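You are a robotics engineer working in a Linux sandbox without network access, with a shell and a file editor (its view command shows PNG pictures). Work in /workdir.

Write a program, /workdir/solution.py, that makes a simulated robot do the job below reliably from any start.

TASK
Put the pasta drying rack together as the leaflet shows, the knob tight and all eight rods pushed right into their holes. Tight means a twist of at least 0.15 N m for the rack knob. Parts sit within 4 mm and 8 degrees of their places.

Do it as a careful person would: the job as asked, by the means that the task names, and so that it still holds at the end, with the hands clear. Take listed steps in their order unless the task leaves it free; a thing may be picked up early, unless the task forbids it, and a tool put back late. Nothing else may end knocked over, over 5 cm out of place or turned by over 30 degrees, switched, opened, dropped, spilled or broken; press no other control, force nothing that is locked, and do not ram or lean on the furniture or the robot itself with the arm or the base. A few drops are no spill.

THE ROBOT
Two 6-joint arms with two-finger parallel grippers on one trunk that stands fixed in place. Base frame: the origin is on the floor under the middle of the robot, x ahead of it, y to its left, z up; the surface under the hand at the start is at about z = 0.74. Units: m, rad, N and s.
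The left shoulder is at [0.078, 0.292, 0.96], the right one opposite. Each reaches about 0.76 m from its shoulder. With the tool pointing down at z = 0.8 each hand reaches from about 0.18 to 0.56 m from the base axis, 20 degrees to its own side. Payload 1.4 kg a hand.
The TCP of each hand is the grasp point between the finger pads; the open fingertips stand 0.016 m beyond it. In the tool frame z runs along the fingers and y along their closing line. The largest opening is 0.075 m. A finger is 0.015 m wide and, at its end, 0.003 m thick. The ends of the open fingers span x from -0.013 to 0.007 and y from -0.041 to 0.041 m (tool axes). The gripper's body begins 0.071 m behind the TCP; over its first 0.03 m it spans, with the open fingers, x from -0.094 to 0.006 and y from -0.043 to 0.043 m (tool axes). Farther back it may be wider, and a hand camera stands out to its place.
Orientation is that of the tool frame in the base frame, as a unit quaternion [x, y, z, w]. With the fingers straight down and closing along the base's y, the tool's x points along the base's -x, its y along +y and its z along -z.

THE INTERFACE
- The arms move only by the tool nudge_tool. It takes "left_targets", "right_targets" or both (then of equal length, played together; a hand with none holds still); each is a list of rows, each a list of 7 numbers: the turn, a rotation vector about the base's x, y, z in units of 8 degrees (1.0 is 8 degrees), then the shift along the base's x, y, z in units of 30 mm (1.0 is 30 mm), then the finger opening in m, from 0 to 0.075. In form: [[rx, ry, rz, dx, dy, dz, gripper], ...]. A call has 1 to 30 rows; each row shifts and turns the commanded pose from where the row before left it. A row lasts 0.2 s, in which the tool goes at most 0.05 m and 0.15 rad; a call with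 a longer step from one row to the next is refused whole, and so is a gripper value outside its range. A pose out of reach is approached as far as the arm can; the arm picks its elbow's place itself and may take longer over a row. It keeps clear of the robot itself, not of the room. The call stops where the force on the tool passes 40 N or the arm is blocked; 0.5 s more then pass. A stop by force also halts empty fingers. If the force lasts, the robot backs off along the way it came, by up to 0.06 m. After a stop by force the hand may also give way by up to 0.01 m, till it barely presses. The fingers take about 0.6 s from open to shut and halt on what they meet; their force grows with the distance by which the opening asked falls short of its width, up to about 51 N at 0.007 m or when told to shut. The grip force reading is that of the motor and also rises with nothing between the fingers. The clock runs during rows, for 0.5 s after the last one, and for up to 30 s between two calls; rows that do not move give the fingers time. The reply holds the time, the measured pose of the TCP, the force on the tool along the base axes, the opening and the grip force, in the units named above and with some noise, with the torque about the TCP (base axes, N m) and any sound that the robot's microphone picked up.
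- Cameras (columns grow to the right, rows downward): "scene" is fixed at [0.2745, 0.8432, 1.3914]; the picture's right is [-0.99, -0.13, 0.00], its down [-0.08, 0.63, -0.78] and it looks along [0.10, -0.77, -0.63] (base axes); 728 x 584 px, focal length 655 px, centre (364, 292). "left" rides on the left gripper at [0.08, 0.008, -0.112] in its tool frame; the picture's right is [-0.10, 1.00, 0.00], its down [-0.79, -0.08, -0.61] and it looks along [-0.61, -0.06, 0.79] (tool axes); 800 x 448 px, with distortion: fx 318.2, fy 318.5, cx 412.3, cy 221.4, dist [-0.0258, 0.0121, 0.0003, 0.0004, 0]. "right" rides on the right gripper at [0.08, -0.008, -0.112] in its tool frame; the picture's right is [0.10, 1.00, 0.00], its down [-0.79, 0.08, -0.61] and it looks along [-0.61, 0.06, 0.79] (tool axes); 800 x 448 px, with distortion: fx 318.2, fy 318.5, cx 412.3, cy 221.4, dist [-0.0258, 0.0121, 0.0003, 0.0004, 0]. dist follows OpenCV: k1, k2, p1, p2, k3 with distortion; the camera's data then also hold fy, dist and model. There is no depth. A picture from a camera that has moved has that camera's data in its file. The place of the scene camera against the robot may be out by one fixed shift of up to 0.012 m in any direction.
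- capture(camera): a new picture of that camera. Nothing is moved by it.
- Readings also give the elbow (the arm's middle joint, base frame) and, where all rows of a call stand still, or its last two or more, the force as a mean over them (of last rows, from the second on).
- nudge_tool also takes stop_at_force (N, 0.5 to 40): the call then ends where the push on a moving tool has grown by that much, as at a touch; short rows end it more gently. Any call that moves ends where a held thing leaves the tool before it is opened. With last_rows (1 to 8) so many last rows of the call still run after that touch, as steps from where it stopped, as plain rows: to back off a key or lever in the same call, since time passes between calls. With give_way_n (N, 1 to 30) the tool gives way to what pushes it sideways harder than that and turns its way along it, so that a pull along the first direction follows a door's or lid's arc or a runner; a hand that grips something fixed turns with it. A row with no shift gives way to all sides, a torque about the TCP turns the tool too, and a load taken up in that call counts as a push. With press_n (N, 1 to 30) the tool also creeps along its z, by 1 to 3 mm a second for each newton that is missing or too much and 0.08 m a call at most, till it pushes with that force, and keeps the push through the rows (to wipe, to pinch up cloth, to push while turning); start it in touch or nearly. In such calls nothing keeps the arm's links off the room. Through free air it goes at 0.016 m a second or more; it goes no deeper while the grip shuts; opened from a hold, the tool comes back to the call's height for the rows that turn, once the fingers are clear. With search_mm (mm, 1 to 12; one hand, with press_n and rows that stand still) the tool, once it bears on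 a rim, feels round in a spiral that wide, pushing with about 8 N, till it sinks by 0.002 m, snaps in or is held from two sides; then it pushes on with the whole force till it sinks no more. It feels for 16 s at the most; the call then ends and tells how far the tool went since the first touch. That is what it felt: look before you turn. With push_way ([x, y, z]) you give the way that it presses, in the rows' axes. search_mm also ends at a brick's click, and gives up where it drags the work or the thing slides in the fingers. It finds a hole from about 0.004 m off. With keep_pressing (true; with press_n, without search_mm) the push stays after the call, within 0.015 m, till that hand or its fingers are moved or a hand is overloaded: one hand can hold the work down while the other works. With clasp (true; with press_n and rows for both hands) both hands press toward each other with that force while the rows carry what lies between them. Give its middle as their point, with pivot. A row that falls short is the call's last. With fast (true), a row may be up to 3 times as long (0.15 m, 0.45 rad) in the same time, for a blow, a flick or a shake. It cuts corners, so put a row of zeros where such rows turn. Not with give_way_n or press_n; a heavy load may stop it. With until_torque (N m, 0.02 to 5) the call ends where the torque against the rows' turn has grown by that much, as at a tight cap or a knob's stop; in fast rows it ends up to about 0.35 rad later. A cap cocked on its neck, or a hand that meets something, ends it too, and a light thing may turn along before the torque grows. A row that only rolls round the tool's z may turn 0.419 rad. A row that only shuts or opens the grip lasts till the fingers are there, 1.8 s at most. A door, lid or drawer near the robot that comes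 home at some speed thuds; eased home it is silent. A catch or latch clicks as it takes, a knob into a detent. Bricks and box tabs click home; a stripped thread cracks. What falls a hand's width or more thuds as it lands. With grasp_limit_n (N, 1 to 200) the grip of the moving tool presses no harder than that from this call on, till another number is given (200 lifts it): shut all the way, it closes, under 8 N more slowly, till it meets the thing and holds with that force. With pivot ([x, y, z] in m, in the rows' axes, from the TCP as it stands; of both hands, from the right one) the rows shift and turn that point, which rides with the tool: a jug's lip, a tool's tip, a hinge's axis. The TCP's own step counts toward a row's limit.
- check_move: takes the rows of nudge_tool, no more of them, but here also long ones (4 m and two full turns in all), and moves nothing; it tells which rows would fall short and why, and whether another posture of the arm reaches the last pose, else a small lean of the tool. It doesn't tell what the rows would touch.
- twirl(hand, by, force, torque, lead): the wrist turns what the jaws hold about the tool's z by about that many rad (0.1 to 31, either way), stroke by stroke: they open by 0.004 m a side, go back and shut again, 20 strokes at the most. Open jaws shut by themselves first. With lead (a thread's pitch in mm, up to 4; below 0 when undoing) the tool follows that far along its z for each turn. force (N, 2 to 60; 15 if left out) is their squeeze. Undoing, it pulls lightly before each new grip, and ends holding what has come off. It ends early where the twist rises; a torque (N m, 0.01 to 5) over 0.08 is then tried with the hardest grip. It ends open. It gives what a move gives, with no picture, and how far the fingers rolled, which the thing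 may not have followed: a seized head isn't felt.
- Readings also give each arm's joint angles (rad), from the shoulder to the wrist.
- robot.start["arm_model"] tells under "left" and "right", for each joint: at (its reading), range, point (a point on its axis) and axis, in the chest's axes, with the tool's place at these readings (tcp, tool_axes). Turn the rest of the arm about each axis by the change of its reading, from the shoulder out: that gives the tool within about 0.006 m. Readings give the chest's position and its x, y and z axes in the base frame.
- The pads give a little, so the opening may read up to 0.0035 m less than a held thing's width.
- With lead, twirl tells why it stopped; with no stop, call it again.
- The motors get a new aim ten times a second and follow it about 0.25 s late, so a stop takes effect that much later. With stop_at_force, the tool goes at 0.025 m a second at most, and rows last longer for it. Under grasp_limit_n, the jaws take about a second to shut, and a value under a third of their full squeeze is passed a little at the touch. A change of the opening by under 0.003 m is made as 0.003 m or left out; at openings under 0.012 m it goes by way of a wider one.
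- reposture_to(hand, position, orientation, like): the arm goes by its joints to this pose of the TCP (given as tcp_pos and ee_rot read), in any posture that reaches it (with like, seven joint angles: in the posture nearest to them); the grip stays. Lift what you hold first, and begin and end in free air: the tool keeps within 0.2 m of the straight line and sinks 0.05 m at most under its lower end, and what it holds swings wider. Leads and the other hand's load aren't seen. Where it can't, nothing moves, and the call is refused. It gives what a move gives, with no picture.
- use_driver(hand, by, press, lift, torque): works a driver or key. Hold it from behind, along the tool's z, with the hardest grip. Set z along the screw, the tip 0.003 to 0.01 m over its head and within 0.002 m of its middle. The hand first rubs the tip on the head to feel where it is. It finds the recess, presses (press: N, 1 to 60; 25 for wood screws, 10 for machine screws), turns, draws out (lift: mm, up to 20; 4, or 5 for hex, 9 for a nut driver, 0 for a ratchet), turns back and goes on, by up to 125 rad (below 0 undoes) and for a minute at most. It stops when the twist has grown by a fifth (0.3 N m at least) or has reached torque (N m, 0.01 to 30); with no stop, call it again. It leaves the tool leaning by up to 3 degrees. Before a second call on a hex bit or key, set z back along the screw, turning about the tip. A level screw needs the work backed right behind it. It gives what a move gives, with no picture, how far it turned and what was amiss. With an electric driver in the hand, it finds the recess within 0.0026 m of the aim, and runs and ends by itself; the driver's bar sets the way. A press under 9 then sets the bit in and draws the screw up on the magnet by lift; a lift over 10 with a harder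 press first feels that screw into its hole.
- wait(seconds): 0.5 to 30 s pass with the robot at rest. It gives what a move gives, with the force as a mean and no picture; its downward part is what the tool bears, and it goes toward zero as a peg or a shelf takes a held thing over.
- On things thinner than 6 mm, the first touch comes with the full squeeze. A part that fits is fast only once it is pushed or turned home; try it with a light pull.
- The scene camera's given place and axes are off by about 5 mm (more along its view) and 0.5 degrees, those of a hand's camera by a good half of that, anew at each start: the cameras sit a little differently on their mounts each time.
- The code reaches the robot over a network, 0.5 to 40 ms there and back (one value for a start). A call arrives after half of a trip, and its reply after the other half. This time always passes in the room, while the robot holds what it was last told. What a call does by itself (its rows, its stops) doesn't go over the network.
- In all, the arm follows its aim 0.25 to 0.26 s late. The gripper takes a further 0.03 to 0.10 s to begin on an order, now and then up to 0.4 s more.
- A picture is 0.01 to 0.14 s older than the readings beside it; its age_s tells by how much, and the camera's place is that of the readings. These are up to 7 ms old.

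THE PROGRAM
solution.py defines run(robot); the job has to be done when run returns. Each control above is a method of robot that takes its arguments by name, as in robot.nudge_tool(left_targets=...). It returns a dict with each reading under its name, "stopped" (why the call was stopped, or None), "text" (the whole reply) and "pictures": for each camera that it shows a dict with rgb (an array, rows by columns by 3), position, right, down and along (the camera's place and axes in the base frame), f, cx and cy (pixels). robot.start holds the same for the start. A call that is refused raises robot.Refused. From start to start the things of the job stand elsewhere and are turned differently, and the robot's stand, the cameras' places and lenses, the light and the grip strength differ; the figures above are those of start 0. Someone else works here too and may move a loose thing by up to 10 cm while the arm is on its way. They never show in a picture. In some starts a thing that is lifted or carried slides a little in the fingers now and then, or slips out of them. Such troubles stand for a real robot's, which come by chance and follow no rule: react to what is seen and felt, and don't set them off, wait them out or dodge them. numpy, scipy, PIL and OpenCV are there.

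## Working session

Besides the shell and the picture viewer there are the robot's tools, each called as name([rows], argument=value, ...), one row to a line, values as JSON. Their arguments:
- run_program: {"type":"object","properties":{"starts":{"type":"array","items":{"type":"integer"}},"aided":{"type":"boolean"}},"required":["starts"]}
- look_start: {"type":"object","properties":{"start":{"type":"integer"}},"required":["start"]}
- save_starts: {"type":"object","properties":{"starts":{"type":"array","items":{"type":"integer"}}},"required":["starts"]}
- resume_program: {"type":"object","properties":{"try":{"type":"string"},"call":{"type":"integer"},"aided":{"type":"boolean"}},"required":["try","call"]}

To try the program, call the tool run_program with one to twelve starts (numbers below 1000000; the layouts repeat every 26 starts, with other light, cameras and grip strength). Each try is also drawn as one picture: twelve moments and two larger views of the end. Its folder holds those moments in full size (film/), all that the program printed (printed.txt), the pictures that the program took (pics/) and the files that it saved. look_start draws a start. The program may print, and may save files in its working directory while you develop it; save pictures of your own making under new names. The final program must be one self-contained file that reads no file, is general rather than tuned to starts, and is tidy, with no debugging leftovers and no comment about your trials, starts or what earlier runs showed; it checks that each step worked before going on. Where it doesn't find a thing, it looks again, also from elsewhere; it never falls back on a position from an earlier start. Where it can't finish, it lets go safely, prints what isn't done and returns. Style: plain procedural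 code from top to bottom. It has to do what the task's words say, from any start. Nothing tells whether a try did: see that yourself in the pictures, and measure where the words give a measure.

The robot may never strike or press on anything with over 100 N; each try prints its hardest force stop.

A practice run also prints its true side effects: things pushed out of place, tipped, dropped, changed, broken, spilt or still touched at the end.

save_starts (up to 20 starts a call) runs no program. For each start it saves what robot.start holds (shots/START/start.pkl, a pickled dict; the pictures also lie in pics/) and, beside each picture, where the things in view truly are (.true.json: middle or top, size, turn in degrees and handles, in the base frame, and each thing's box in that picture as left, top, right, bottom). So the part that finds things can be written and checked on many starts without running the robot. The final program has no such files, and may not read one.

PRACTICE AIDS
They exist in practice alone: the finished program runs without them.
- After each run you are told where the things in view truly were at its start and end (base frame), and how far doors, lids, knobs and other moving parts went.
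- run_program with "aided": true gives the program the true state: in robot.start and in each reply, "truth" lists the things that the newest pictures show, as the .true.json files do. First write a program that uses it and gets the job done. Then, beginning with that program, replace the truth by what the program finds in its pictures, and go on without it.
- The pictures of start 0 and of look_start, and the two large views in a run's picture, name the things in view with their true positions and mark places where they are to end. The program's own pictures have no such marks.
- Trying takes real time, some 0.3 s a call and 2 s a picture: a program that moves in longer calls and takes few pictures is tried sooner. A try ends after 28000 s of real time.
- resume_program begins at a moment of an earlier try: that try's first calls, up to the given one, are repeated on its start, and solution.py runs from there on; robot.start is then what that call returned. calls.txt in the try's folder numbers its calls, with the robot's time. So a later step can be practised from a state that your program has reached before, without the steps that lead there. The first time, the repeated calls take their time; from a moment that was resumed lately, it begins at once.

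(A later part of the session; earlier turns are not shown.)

run_program(starts=[283,284,286,287,288,291,292,293,294,296,297,304], aided=true)

```text
start 283: the program ran to its end; ended at 1005 s after 686 calls; force stops 0; side effects: none; picture: runs/059_start283/film.png
truly, at the start (base frame, m): lower foot bar middle [0.476, -0.009, 0.754], turned 37.0 degrees; upper foot bar middle [0.306, -0.054, 0.754], turned -95.0 degrees; rack post middle [0.48, 0.116, 0.753], turned -92.0 degrees; red hub middle [0.512, -0.173, 0.752], turned -165.0 degrees; white spacer middle [0.618, -0.109, 0.757], turned 164.0 degrees; green hub middle [0.397, -0.149, 0.752], turned -100.0 degrees; drying rod middle [0.318, 0.307, 0.759], turned -88.0 degrees; drying rod middle [0.36, 0.308, 0.759], turned -88.0 degrees; drying rod middle [0.403, 0.309, 0.759], turned -88.0 degrees; drying rod middle [0.445, 0.311, 0.759], turned -88.0 degrees; drying rod middle [0.357, -0.437, 0.759], turned -69.0 degrees; drying rod middle [0.396, -0.422, 0.759], turned -69.0 degrees; drying rod middle [0.436, -0.407, 0.759], turned -69.0 degrees; drying rod middle [0.475, -0.392, 0.759], turned -69.0 degrees; rack knob middle [0.615, -0.216, 0.756], turned 69.0 degrees; rod rest middle [0.382, 0.309, 0.75], turned -88.0 degrees
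truly, at the end (base frame, m): lower foot bar middle [0.407, -0.004, 0.754], turned 137.0 degrees; upper foot bar middle [0.407, -0.004, 0.754], turned -133.0 degrees; rack post middle [0.407, -0.004, 0.876], turned -44.0 degrees; red hub middle [0.407, -0.004, 0.93], turned -45.0 degrees; white spacer middle [0.407, -0.004, 0.959], turned -44.0 degrees; green hub middle [0.406, -0.004, 0.988], turned 1.0 degrees; drying rod middle [0.406, 0.077, 0.984], turned -89.0 degrees; drying rod middle [0.464, -0.061, 0.926], turned -45.0 degrees; drying rod middle [0.35, -0.061, 0.926], turned -134.0 degrees; drying rod middle [0.488, -0.004, 0.984], turned -180.0 degrees; drying rod middle [0.463, 0.054, 0.926], turned -135.0 degrees; drying rod middle [0.349, 0.053, 0.926], turned -44.0 degrees; drying rod middle [0.325, -0.005, 0.984], turned 0.0 degrees; drying rod middle [0.408, -0.085, 0.984], turned 91.0 degrees; rack knob middle [0.407, -0.004, 1.016], turned 143.0 degrees; rod rest middle [0.414, -0.415, 0.75], turned -70.0 degrees
[684] The rack is together, its knob tight and its eight rods home.

start 284: the program ran to its end; ended at 1017 s after 674 calls; force stops 0; side effects: none; picture: runs/059_start284/film.png
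truly, at the start (base frame, m): lower foot bar middle [0.528, -0.076, 0.754], turned -94.0 degrees; upper foot bar middle [0.374, -0.028, 0.754], turned 77.0 degrees; rack post middle [0.541, 0.159, 0.753], turned -94.0 degrees; red hub middle [0.694, -0.395, 0.752], turned -115.0 degrees; white spacer middle [0.487, 0.076, 0.757], turned -6.0 degrees; green hub middle [0.647, -0.06, 0.752], turned 20.0 degrees; drying rod middle [0.471, 0.331, 0.759], turned -107.0 degrees; drying rod middle [0.511, 0.319, 0.759], turned -107.0 degrees; drying rod middle [0.552, 0.307, 0.759], turned -107.0 degrees; drying rod middle [0.593, 0.295, 0.759], turned -107.0 degrees; drying rod middle [0.397, -0.317, 0.759], turned -89.0 degrees; drying rod middle [0.439, -0.317, 0.759], turned -89.0 degrees; drying rod middle [0.482, -0.316, 0.759], turned -89.0 degrees; drying rod middle [0.524, -0.316, 0.759], turned -89.0 degrees; rack knob middle [0.673, -0.21, 0.756], turned -159.0 degrees; rod rest middle [0.461, -0.316, 0.75], turned -89.0 degrees
truly, at the end (base frame, m): lower foot bar middle [0.425, 0.007, 0.754], turned -43.0 degrees; upper foot bar middle [0.425, 0.007, 0.754], turned -133.0 degrees; rack post middle [0.425, 0.007, 0.876], turned -44.0 degrees; red hub middle [0.425, 0.007, 0.93], turned 45.0 degrees; white spacer middle [0.425, 0.007, 0.959], turned 45.0 degrees; green hub middle [0.425, 0.007, 0.988], turned 91.0 degrees; drying rod middle [0.367, -0.05, 0.926], turned -136.0 degrees; drying rod middle [0.482, -0.05, 0.926], turned -45.0 degrees; drying rod middle [0.506, 0.007, 0.984], turned 0.0 degrees; drying rod middle [0.425, 0.088, 0.985], turned 90.0 degrees; drying rod middle [0.368, 0.065, 0.926], turned -46.0 degrees; drying rod middle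 [0.483, 0.064, 0.926], turned -136.0 degrees; drying rod middle [0.344, 0.006, 0.984], turned 0.0 degrees; drying rod middle [0.426, -0.074, 0.984], turned -90.0 degrees; rack knob middle [0.425, 0.007, 1.016], turned -72.0 degrees; rod rest middle [0.456, -0.317, 0.75], turned -90.0 degrees
[672] The rack is together, its knob tight and its eight rods home.

start 286: the program ran to its end; ended at 948 s after 632 calls; force stops 0; side effects: none; picture: runs/059_start286/film.png
truly, at the start (base frame, m): lower foot bar middle [0.451, 0.032, 0.754], turned -89.0 degrees; upper foot bar middle [0.254, -0.001, 0.754], turned 103.0 degrees; rack post middle [0.493, 0.236, 0.753], turned -76.0 degrees; red hub middle [0.571, 0.059, 0.752], turned -180.0 degrees; white spacer middle [0.557, -0.266, 0.757], turned 160.0 degrees; green hub middle [0.369, 0.117, 0.752], turned 152.0 degrees; drying rod middle [0.384, 0.4, 0.759], turned -77.0 degrees; drying rod middle [0.425, 0.41, 0.759], turned -77.0 degrees; drying rod middle [0.466, 0.42, 0.759], turned -77.0 degrees; drying rod middle [0.507, 0.429, 0.759], turned -77.0 degrees; drying rod middle [0.336, -0.217, 0.759], turned -86.0 degrees; drying rod middle [0.378, -0.214, 0.759], turned -86.0 degrees; drying rod middle [0.421, -0.211, 0.759], turned -86.0 degrees; drying rod middle [0.463, -0.209, 0.759], turned -86.0 degrees; rack knob middle [0.573, -0.055, 0.756], turned -94.0 degrees; rod rest middle [0.4, -0.213, 0.75], turned -86.0 degrees
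truly, at the end (base frame, m): lower foot bar middle [0.377, 0.013, 0.754], turned -133.0 degrees; upper foot bar middle [0.377, 0.013, 0.754], turned 137.0 degrees; rack post middle [0.377, 0.013, 0.876], turned -44.0 degrees; red hub middle [0.377, 0.012, 0.93], turned -134.0 degrees; white spacer middle [0.377, 0.012, 0.959], turned -44.0 degrees; green hub middle [0.377, 0.012, 0.988], turned 1.0 degrees; drying rod middle [0.32, -0.045, 0.926], turned -135.0 degrees; drying rod middle [0.435, -0.044, 0.926], turned 136.0 degrees; drying rod middle [0.458, 0.014, 0.984], turned -179.0 degrees; drying rod middle [0.374, 0.093, 0.984], turned -88.0 degrees; drying rod middle [0.434, 0.071, 0.926], turned 46.0 degrees; drying rod middle [0.32, 0.07, 0.926], turned 135.0 degrees; drying rod middle [0.296, 0.011, 0.984], turned -180.0 degrees; drying rod middle [0.38, -0.068, 0.984], turned -88.0 degrees; rack knob middle [0.377, 0.013, 1.016], turned -68.0 degrees; rod rest middle [0.448, 0.416, 0.75], turned -77.0 degrees
[630] The rack is together, its knob tight and its eight rods home.

start 287: the program ran to its end; ended at 1014 s after 684 calls; force stops 0; side effects: none; picture: runs/059_start287/film.png
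truly, at the start (base frame, m): lower foot bar middle [0.412, 0.089, 0.754], turned 94.0 degrees; upper foot bar middle [0.327, 0.03, 0.754], turned -90.0 degrees; rack post middle [0.388, 0.266, 0.753], turned -91.0 degrees; red hub middle [0.292, -0.14, 0.752], turned 172.0 degrees; white spacer middle [0.505, -0.027, 0.757], turned 60.0 degrees; green hub middle [0.548, -0.142, 0.752], turned -143.0 degrees; drying rod middle [0.299, 0.436, 0.759], turned -124.0 degrees; drying rod middle [0.334, 0.412, 0.759], turned -124.0 degrees; drying rod middle [0.369, 0.388, 0.759], turned -124.0 degrees; drying rod middle [0.404, 0.364, 0.759], turned -124.0 degrees; drying rod middle [0.29, -0.281, 0.759], turned -94.0 degrees; drying rod middle [0.332, -0.284, 0.759], turned -94.0 degrees; drying rod middle [0.375, -0.286, 0.759], turned -94.0 degrees; drying rod middle [0.417, -0.289, 0.759], turned -94.0 degrees; rod rest middle [0.353, -0.285, 0.75], turned -94.0 degrees; rod rest middle [0.351, 0.4, 0.75], turned -124.0 degrees
truly, at the end (base frame, m): lower foot bar middle [0.394, 0.006, 0.754], turned 137.0 degrees; upper foot bar middle [0.394, 0.006, 0.754], turned 47.0 degrees; rack post middle [0.394, 0.006, 0.876], turned -44.0 degrees; red hub middle [0.394, 0.006, 0.93], turned -43.0 degrees; white spacer middle [0.394, 0.006, 0.959], turned 137.0 degrees; green hub middle [0.394, 0.006, 0.988], turned -89.0 degrees; drying rod middle [0.338, -0.052, 0.926], turned -134.0 degrees; drying rod middle [0.452, -0.05, 0.926], turned -44.0 degrees; drying rod middle [0.475, 0.008, 0.984], turned 1.0 degrees; drying rod middle [0.393, 0.087, 0.984], turned 91.0 degrees; drying rod middle [0.313, 0.004, 0.984], turned -179.0 degrees; drying rod middle [0.449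, 0.065, 0.926], turned 46.0 degrees; drying rod middle [0.335, 0.062, 0.926], turned 136.0 degrees; drying rod middle [0.396, -0.075, 0.984], turned -88.0 degrees; rack knob middle [0.394, 0.006, 1.016], turned -123.0 degrees; rod rest middle [0.352, 0.399, 0.75], turned -124.0 degrees
[21] Setback: a move was stopped: stopped in row 5 (right hand): the held thing left the tool; the commanded pose is now the measured one
[72] Setback: the rack post is not where it was
[489] Setback: the hub shows where a rod's tip should be
[682] The rack is together, its knob tight and its eight rods home.

start 288: the program ran to its end; ended at 1023 s after 656 calls; force stops 0; side effects: none; picture: runs/059_start288/film.png
truly, at the start (base frame, m): lower foot bar middle [0.445, 0.007, 0.754], turned 61.0 degrees; upper foot bar middle [0.32, -0.129, 0.754], turned -96.0 degrees; rack post middle [0.488, 0.188, 0.753], turned -96.0 degrees; red hub middle [0.597, -0.168, 0.752], turned -103.0 degrees; white spacer middle [0.4, -0.234, 0.757], turned 22.0 degrees; green hub middle [0.586, -0.06, 0.752], turned -176.0 degrees; drying rod middle [0.346, 0.4, 0.759], turned -112.0 degrees; drying rod middle [0.385, 0.384, 0.759], turned -112.0 degrees; drying rod middle [0.424, 0.368, 0.759], turned -112.0 degrees; drying rod middle [0.463, 0.352, 0.759], turned -112.0 degrees; drying rod middle [0.357, -0.386, 0.759], turned -77.0 degrees; drying rod middle [0.398, -0.376, 0.759], turned -77.0 degrees; drying rod middle [0.44, -0.367, 0.759], turned -77.0 degrees; drying rod middle [0.481, -0.357, 0.759], turned -77.0 degrees; rack knob middle [0.645, -0.238, 0.756], turned 5.0 degrees; rod rest middle [0.419, -0.371, 0.75], turned -77.0 degrees
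truly, at the end (base frame, m): lower foot bar middle [0.409, 0.011, 0.754], turned 44.0 degrees; upper foot bar middle [0.409, 0.011, 0.754], turned -46.0 degrees; rack post middle [0.409, 0.011, 0.876], turned -47.0 degrees; red hub middle [0.409, 0.011, 0.93], turned 42.0 degrees; white spacer middle [0.409, 0.011, 0.959], turned 132.0 degrees; green hub middle [0.409, 0.011, 0.988], turned -90.0 degrees; drying rod middle [0.349, -0.043, 0.926], turned -138.0 degrees; drying rod middle [0.463, -0.049, 0.926], turned -49.0 degrees; drying rod middle [0.49, 0.012, 0.984], turned 0.0 degrees; drying rod middle [0.409, 0.092, 0.984], turned 90.0 degrees; drying rod middle [0.469, 0.066, 0.926], turned -138.0 degrees; drying rod middle [0.354, 0.071, 0.926], turned -47.0 degrees; drying rod middle [0.328, 0.01, 0.984], turned 1.0 degrees; drying rod middle [0.41, -0.07, 0.984], turned 91.0 degrees; rack knob middle [0.409, 0.011, 1.016], turned 88.0 degrees; rod rest middle [0.404, 0.376, 0.75], turned -111.0 degrees
[654] The rack is together, its knob tight and its eight rods home.

start 291: the program ran to its end; ended at 1032 s after 677 calls; force stops 0; side effects: none; picture: runs/059_start291/film.png
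truly, at the start (base frame, m): lower foot bar middle [0.491, -0.12, 0.754], turned 92.0 degrees; upper foot bar middle [0.405, -0.113, 0.754], turned -94.0 degrees; rack post middle [0.513, 0.175, 0.753], turned -101.0 degrees; red hub middle [0.573, 0.038, 0.752], turned 134.0 degrees; white spacer middle [0.571, -0.115, 0.757], turned -55.0 degrees; green hub middle [0.752, -0.314, 0.752], turned -91.0 degrees; drying rod middle [0.503, 0.368, 0.759], turned -125.0 degrees; drying rod middle [0.538, 0.343, 0.759], turned -125.0 degrees; drying rod middle [0.573, 0.319, 0.759], turned -125.0 degrees; drying rod middle [0.607, 0.294, 0.759], turned -125.0 degrees; drying rod middle [0.366, -0.428, 0.759], turned -93.0 degrees; drying rod middle [0.407, -0.43, 0.759], turned -93.0 degrees; drying rod middle [0.45, -0.432, 0.759], turned -93.0 degrees; drying rod middle [0.492, -0.434, 0.759], turned -93.0 degrees; rack knob middle [0.554, -0.348, 0.756], turned 5.0 degrees; rod rest middle [0.429, -0.431, 0.75], turned -93.0 degrees
truly, at the end (base frame, m): lower foot bar middle [0.397, 0.009, 0.754], turned 136.0 degrees; upper foot bar middle [0.397, 0.009, 0.754], turned -133.0 degrees; rack post middle [0.397, 0.009, 0.876], turned -44.0 degrees; red hub middle [0.397, 0.009, 0.93], turned -134.0 degrees; white spacer middle [0.397, 0.009, 0.959], turned 46.0 degrees; green hub middle [0.397, 0.009, 0.988], turned 0.0 degrees; drying rod middle [0.341, -0.05, 0.926], turned -133.0 degrees; drying rod middle [0.455, -0.048, 0.926], turned -45.0 degrees; drying rod middle [0.478, 0.009, 0.984], turned 0.0 degrees; drying rod middle [0.397, 0.09, 0.984], turned 90.0 degrees; drying rod middle [0.453, 0.068, 0.926], turned -134.0 degrees; drying rod middle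 [0.338, 0.065, 0.926], turned -43.0 degrees; drying rod middle [0.316, 0.008, 0.984], turned 1.0 degrees; drying rod middle [0.398, -0.072, 0.985], turned 91.0 degrees; rack knob middle [0.397, 0.009, 1.016], turned 11.0 degrees; rod rest middle [0.429, -0.431, 0.75], turned -93.0 degrees
[675] The rack is together, its knob tight and its eight rods home.

start 292: the program ran to its end; ended at 972 s after 651 calls; force stops 0; side effects: none; picture: runs/059_start292/film.png
truly, at the start (base frame, m): lower foot bar middle [0.552, 0.181, 0.754], turned 9.0 degrees; upper foot bar middle [0.394, -0.008, 0.754], turned 81.0 degrees; rack post middle [0.447, 0.251, 0.753], turned -90.0 degrees; red hub middle [0.672, -0.251, 0.752], turned 58.0 degrees; white spacer middle [0.268, -0.198, 0.757], turned 85.0 degrees; green hub middle [0.653, 0.059, 0.752], turned 59.0 degrees; drying rod middle [0.469, 0.352, 0.759], turned -70.0 degrees; drying rod middle [0.508, 0.366, 0.759], turned -70.0 degrees; drying rod middle [0.549, 0.38, 0.759], turned -70.0 degrees; drying rod middle [0.588, 0.394, 0.759], turned -70.0 degrees; drying rod middle [0.341, -0.352, 0.759], turned -85.0 degrees; drying rod middle [0.382, -0.348, 0.759], turned -85.0 degrees; drying rod middle [0.425, -0.345, 0.759], turned -85.0 degrees; drying rod middle [0.467, -0.341, 0.759], turned -85.0 degrees; rack knob middle [0.563, -0.132, 0.756], turned 12.0 degrees; rod rest middle [0.404, -0.347, 0.75], turned -85.0 degrees
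truly, at the end (base frame, m): lower foot bar middle [0.414, 0.003, 0.754], turned 136.0 degrees; upper foot bar middle [0.414, 0.003, 0.754], turned 46.0 degrees; rack post middle [0.414, 0.003, 0.876], turned -45.0 degrees; red hub middle [0.414, 0.003, 0.93], turned -135.0 degrees; white spacer middle [0.413, 0.003, 0.959], turned -135.0 degrees; green hub middle [0.414, 0.002, 0.988], turned 180.0 degrees; drying rod middle [0.356, -0.054, 0.926], turned 45.0 degrees; drying rod middle [0.471, -0.055, 0.926], turned 135.0 degrees; drying rod middle [0.495, 0.002, 0.984], turned 180.0 degrees; drying rod middle [0.415, 0.083, 0.984], turned -91.0 degrees; drying rod middle [0.471, 0.06, 0.926], turned -135.0 degrees; drying rod middle [0.356, 0.06, 0.926], turned -44.0 degrees; drying rod middle [0.332, 0.002, 0.984], turned 0.0 degrees; drying rod middle [0.413, -0.079, 0.985], turned 90.0 degrees; rack knob middle [0.414, 0.003, 1.016], turned 89.0 degrees; rod rest middle [0.402, -0.347, 0.75], turned -85.0 degrees
[649] The rack is together, its knob tight and its eight rods home.

start 293: the program ran to its end; ended at 986 s after 667 calls; force stops 0; side effects: none; picture: runs/059_start293/film.png
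truly, at the start (base frame, m): lower foot bar middle [0.572, 0.023, 0.754], turned 2.0 degrees; upper foot bar middle [0.478, 0.137, 0.754], turned 1.0 degrees; rack post middle [0.403, 0.233, 0.753], turned -104.0 degrees; red hub middle [0.616, -0.122, 0.752], turned -57.0 degrees; white spacer middle [0.387, -0.095, 0.757], turned 171.0 degrees; green hub middle [0.753, -0.257, 0.752], turned -123.0 degrees; drying rod middle [0.361, 0.394, 0.759], turned -103.0 degrees; drying rod middle [0.402, 0.385, 0.759], turned -103.0 degrees; drying rod middle [0.444, 0.376, 0.759], turned -103.0 degrees; drying rod middle [0.485, 0.366, 0.759], turned -103.0 degrees; drying rod middle [0.433, -0.31, 0.759], turned -87.0 degrees; drying rod middle [0.475, -0.308, 0.759], turned -87.0 degrees; drying rod middle [0.518, -0.306, 0.759], turned -87.0 degrees; drying rod middle [0.56, -0.305, 0.759], turned -87.0 degrees; rack knob middle [0.634, -0.224, 0.756], turned -101.0 degrees; rod rest middle [0.497, -0.307, 0.75], turned -87.0 degrees
truly, at the end (base frame, m): lower foot bar middle [0.412, 0.016, 0.754], turned 137.0 degrees; upper foot bar middle [0.412, 0.016, 0.754], turned 47.0 degrees; rack post middle [0.412, 0.016, 0.876], turned -44.0 degrees; red hub middle [0.413, 0.016, 0.93], turned 45.0 degrees; white spacer middle [0.413, 0.016, 0.959], turned -135.0 degrees; green hub middle [0.413, 0.016, 0.988], turned 0.0 degrees; drying rod middle [0.355, -0.041, 0.926], turned -135.0 degrees; drying rod middle [0.47, -0.042, 0.926], turned -45.0 degrees; drying rod middle [0.494, 0.015, 0.984], turned -1.0 degrees; drying rod middle [0.413, 0.096, 0.984], turned 89.0 degrees; drying rod middle [0.469, 0.074, 0.926], turned -134.0 degrees; drying rod middle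 [0.355, 0.073, 0.926], turned -45.0 degrees; drying rod middle [0.332, 0.016, 0.984], turned 0.0 degrees; rack knob middle [0.412, 0.016, 1.016], turned 3.0 degrees; rod rest middle [0.426, 0.379, 0.75], turned -102.0 degrees; rod rest middle [0.497, -0.307, 0.75], turned -88.0 degrees
[665] The rack is together, its knob tight and its eight rods home.

start 294: the program ran to its end; ended at 802 s after 424 calls; force stops 0; side effects: none; picture: runs/059_start294/film.png
truly, at the start (base frame, m): lower foot bar middle [0.594, 0.026, 0.754], turned -166.0 degrees; upper foot bar middle [0.402, 0.05, 0.754], turned -98.0 degrees; rack post middle [0.503, 0.235, 0.753], turned -103.0 degrees; red hub middle [0.506, -0.154, 0.752], turned 35.0 degrees; white spacer middle [0.49, -0.067, 0.757], turned -55.0 degrees; green hub middle [0.628, -0.189, 0.752], turned -33.0 degrees; drying rod middle [0.41, 0.403, 0.759], turned -103.0 degrees; drying rod middle [0.451, 0.394, 0.759], turned -103.0 degrees; drying rod middle [0.493, 0.384, 0.759], turned -103.0 degrees; drying rod middle [0.534, 0.375, 0.759], turned -103.0 degrees; drying rod middle [0.377, -0.316, 0.759], turned -115.0 degrees; drying rod middle [0.415, -0.334, 0.759], turned -115.0 degrees; drying rod middle [0.453, -0.352, 0.759], turned -115.0 degrees; drying rod middle [0.491, -0.37, 0.759], turned -115.0 degrees; rack knob middle [0.634, -0.344, 0.756], turned 130.0 degrees; rod rest middle [0.434, -0.343, 0.75], turned -115.0 degrees
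truly, at the end (base frame, m): lower foot bar middle [0.423, -0.003, 0.754], turned -135.0 degrees; upper foot bar middle [0.423, -0.003, 0.754], turned -45.0 degrees; rack post middle [0.424, -0.003, 0.876], turned -135.0 degrees; red hub middle [0.424, -0.003, 0.93], turned 45.0 degrees; white spacer middle [0.427, 0.023, 0.959], turned -77.0 degrees; green hub middle [0.628, -0.189, 0.752], turned -33.0 degrees; drying rod middle [0.41, 0.403, 0.759], turned -103.0 degrees; drying rod middle [0.451, 0.394, 0.759], turned -103.0 degrees; drying rod middle [0.493, 0.384, 0.759], turned -103.0 degrees; drying rod middle [0.534, 0.375, 0.759], turned -103.0 degrees; drying rod middle [0.377, -0.316, 0.759], turned -115.0 degrees; drying rod middle [0.415, -0.334, 0.759], turned -115.0 degrees; drying rod middle [0.453, -0.352, 0.759], turned -115.0 degrees; drying rod middle [0.491, -0.37, 0.759], turned -115.0 degrees; rack knob middle [0.634, -0.344, 0.756], turned 130.0 degrees; rod rest middle [0.434, -0.343, 0.75], turned -115.0 degrees
[43] Setback: the white spacer is not where it was
[63] Setback: the white spacer is not where it was
[217] Setback: the white spacer is not where it was
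[268] Setback: not found: white spacer
[319] Setback: not found: white spacer
[370] Setback: not found: white spacer
[421] Setback: not found: white spacer

start 296: the program ran to its end; ended at 950 s after 632 calls; force stops 0; side effects: none; picture: runs/059_start296/film.png
truly, at the start (base frame, m): lower foot bar middle [0.535, 0.069, 0.754], turned -91.0 degrees; upper foot bar middle [0.426, 0.059, 0.754], turned 77.0 degrees; rack post middle [0.535, 0.243, 0.753], turned -90.0 degrees; red hub middle [0.641, 0.089, 0.752], turned 99.0 degrees; white spacer middle [0.341, -0.234, 0.757], turned -48.0 degrees; green hub middle [0.672, -0.226, 0.752], turned 43.0 degrees; drying rod middle [0.473, 0.395, 0.759], turned -112.0 degrees; drying rod middle [0.512, 0.379, 0.759], turned -112.0 degrees; drying rod middle [0.552, 0.363, 0.759], turned -112.0 degrees; drying rod middle [0.591, 0.347, 0.759], turned -112.0 degrees; drying rod middle [0.419, -0.239, 0.759], turned -100.0 degrees; drying rod middle [0.46, -0.246, 0.759], turned -100.0 degrees; drying rod middle [0.502, -0.253, 0.759], turned -100.0 degrees; drying rod middle [0.544, -0.26, 0.759], turned -100.0 degrees; rack knob middle [0.639, -0.029, 0.756], turned 6.0 degrees; rod rest middle [0.481, -0.249, 0.75], turned -100.0 degrees
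truly, at the end (base frame, m): lower foot bar middle [0.429, 0.019, 0.754], turned -43.0 degrees; upper foot bar middle [0.429, 0.019, 0.754], turned -133.0 degrees; rack post middle [0.429, 0.019, 0.876], turned -44.0 degrees; red hub middle [0.429, 0.019, 0.93], turned 136.0 degrees; white spacer middle [0.429, 0.019, 0.959], turned 46.0 degrees; green hub middle [0.429, 0.019, 0.988], turned 91.0 degrees; drying rod middle [0.373, -0.04, 0.926], turned -133.0 degrees; drying rod middle [0.487, -0.037, 0.926], turned -44.0 degrees; drying rod middle [0.51, 0.02, 0.984], turned 1.0 degrees; drying rod middle [0.428, 0.1, 0.985], turned 91.0 degrees; drying rod middle [0.485, 0.077, 0.926], turned 46.0 degrees; drying rod middle [0.371, 0.075, 0.926], turned 136.0 degrees; drying rod middle [0.348, 0.019, 0.984], turned -180.0 degrees; drying rod middle [0.431, -0.062, 0.984], turned -89.0 degrees; rack knob middle [0.429, 0.019, 1.016], turned 72.0 degrees; rod rest middle [0.532, 0.371, 0.75], turned -112.0 degrees
[31] Setback: the lower foot bar is not where it was
[630] The rack is together, its knob tight and its eight rods home.

start 297: the program ran to its end; ended at 1044 s after 691 calls; force stops 0; side effects: none; picture: runs/059_start297/film.png
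truly, at the start (base frame, m): lower foot bar middle [0.507, -0.181, 0.754], turned 175.0 degrees; upper foot bar middle [0.446, -0.071, 0.754], turned -9.0 degrees; rack post middle [0.5, 0.084, 0.753], turned -91.0 degrees; red hub middle [0.35, -0.294, 0.752], turned 108.0 degrees; white spacer middle [0.346, -0.442, 0.757], turned -148.0 degrees; green hub middle [0.325, -0.176, 0.752], turned -138.0 degrees; drying rod middle [0.448, 0.27, 0.759], turned -117.0 degrees; drying rod middle [0.486, 0.252, 0.759], turned -117.0 degrees; drying rod middle [0.524, 0.232, 0.759], turned -117.0 degrees; drying rod middle [0.562, 0.214, 0.759], turned -117.0 degrees; drying rod middle [0.43, -0.458, 0.759], turned -85.0 degrees; drying rod middle [0.472, -0.455, 0.759], turned -85.0 degrees; drying rod middle [0.515, -0.451, 0.759], turned -85.0 degrees; drying rod middle [0.557, -0.448, 0.759], turned -85.0 degrees; rack knob middle [0.666, -0.314, 0.756], turned 59.0 degrees; rod rest middle [0.494, -0.453, 0.75], turned -85.0 degrees
truly, at the end (base frame, m): lower foot bar middle [0.419, 0.005, 0.754], turned -45.0 degrees; upper foot bar middle [0.419, 0.005, 0.754], turned 46.0 degrees; rack post middle [0.419, 0.005, 0.876], turned -45.0 degrees; red hub middle [0.419, 0.006, 0.93], turned -45.0 degrees; white spacer middle [0.418, 0.006, 0.959], turned 45.0 degrees; green hub middle [0.418, 0.006, 0.988], turned 0.0 degrees; drying rod middle [0.362, -0.052, 0.926], turned -135.0 degrees; drying rod middle [0.476, -0.052, 0.926], turned -45.0 degrees; drying rod middle [0.499, 0.005, 0.984], turned 0.0 degrees; drying rod middle [0.419, 0.087, 0.984], turned 89.0 degrees; drying rod middle [0.477, 0.063, 0.926], turned -135.0 degrees; drying rod middle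 [0.361, 0.063, 0.926], turned -45.0 degrees; drying rod middle [0.337, 0.005, 0.984], turned 0.0 degrees; drying rod middle [0.418, -0.075, 0.985], turned 90.0 degrees; rack knob middle [0.419, 0.005, 1.016], turned 146.0 degrees; rod rest middle [0.49, -0.453, 0.75], turned -86.0 degrees
[69] Setback: the upper foot bar is not where it was
[689] The rack is together, its knob tight and its eight rods home.

start 304: the program ran to its end; ended at 371 s after 320 calls; force stops 0; side effects: pasta spacer is still touched; picture: runs/059_start304/film.png
truly, at the start (base frame, m): lower foot bar middle [0.458, -0.119, 0.754], turned -97.0 degrees; upper foot bar middle [0.324, -0.029, 0.754], turned 78.0 degrees; rack post middle [0.475, 0.14, 0.753], turned -84.0 degrees; red hub middle [0.365, -0.268, 0.752], turned -111.0 degrees; white spacer middle [0.594, 0.046, 0.757], turned 154.0 degrees; green hub middle [0.57, -0.115, 0.752], turned -177.0 degrees; drying rod middle [0.339, 0.276, 0.759], turned -97.0 degrees; drying rod middle [0.381, 0.271, 0.759], turned -97.0 degrees; drying rod middle [0.424, 0.266, 0.759], turned -97.0 degrees; drying rod middle [0.465, 0.261, 0.759], turned -97.0 degrees; drying rod middle [0.336, -0.402, 0.759], turned -127.0 degrees; drying rod middle [0.37, -0.427, 0.759], turned -127.0 degrees; drying rod middle [0.404, -0.452, 0.759], turned -127.0 degrees; drying rod middle [0.438, -0.477, 0.759], turned -127.0 degrees; rack knob middle [0.639, -0.073, 0.756], turned 83.0 degrees; rod rest middle [0.387, -0.44, 0.75], turned -127.0 degrees
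truly, at the end (base frame, m): lower foot bar middle [0.388, 0.015, 0.754], turned -136.0 degrees; upper foot bar middle [0.388, 0.015, 0.754], turned 134.0 degrees; rack post middle [0.39, 0.011, 0.903], turned -137.0 degrees; red hub middle [0.393, 0.009, 0.956], turned -137.0 degrees; white spacer middle [0.391, 0.009, 1.043], turned 132.0 degrees; drying rod middle [0.339, 0.276, 0.759], turned -97.0 degrees; drying rod middle [0.381, 0.271, 0.759], turned -97.0 degrees; drying rod middle [0.424, 0.266, 0.759], turned -97.0 degrees; drying rod middle [0.465, 0.261, 0.759], turned -97.0 degrees; drying rod middle [0.336, -0.402, 0.759], turned -127.0 degrees; drying rod middle [0.37, -0.427, 0.759], turned -127.0 degrees; drying rod middle [0.404, -0.452, 0.759], turned -127.0 degrees; drying rod middle [0.438, -0.477, 0.759], turned -127.0 degrees; rack knob middle [0.639, -0.073, 0.756], turned 83.0 degrees; rod rest middle [0.402, 0.269, 0.75], turned -97.0 degrees
[202] Setback: the rack post is not where it was
[288] Setback: the rack post is not where it was
[298] Setback: the rack post is not where it was
[308] Setback: the rack post is not where it was
[317] Setback: the rack post is not where it was
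```

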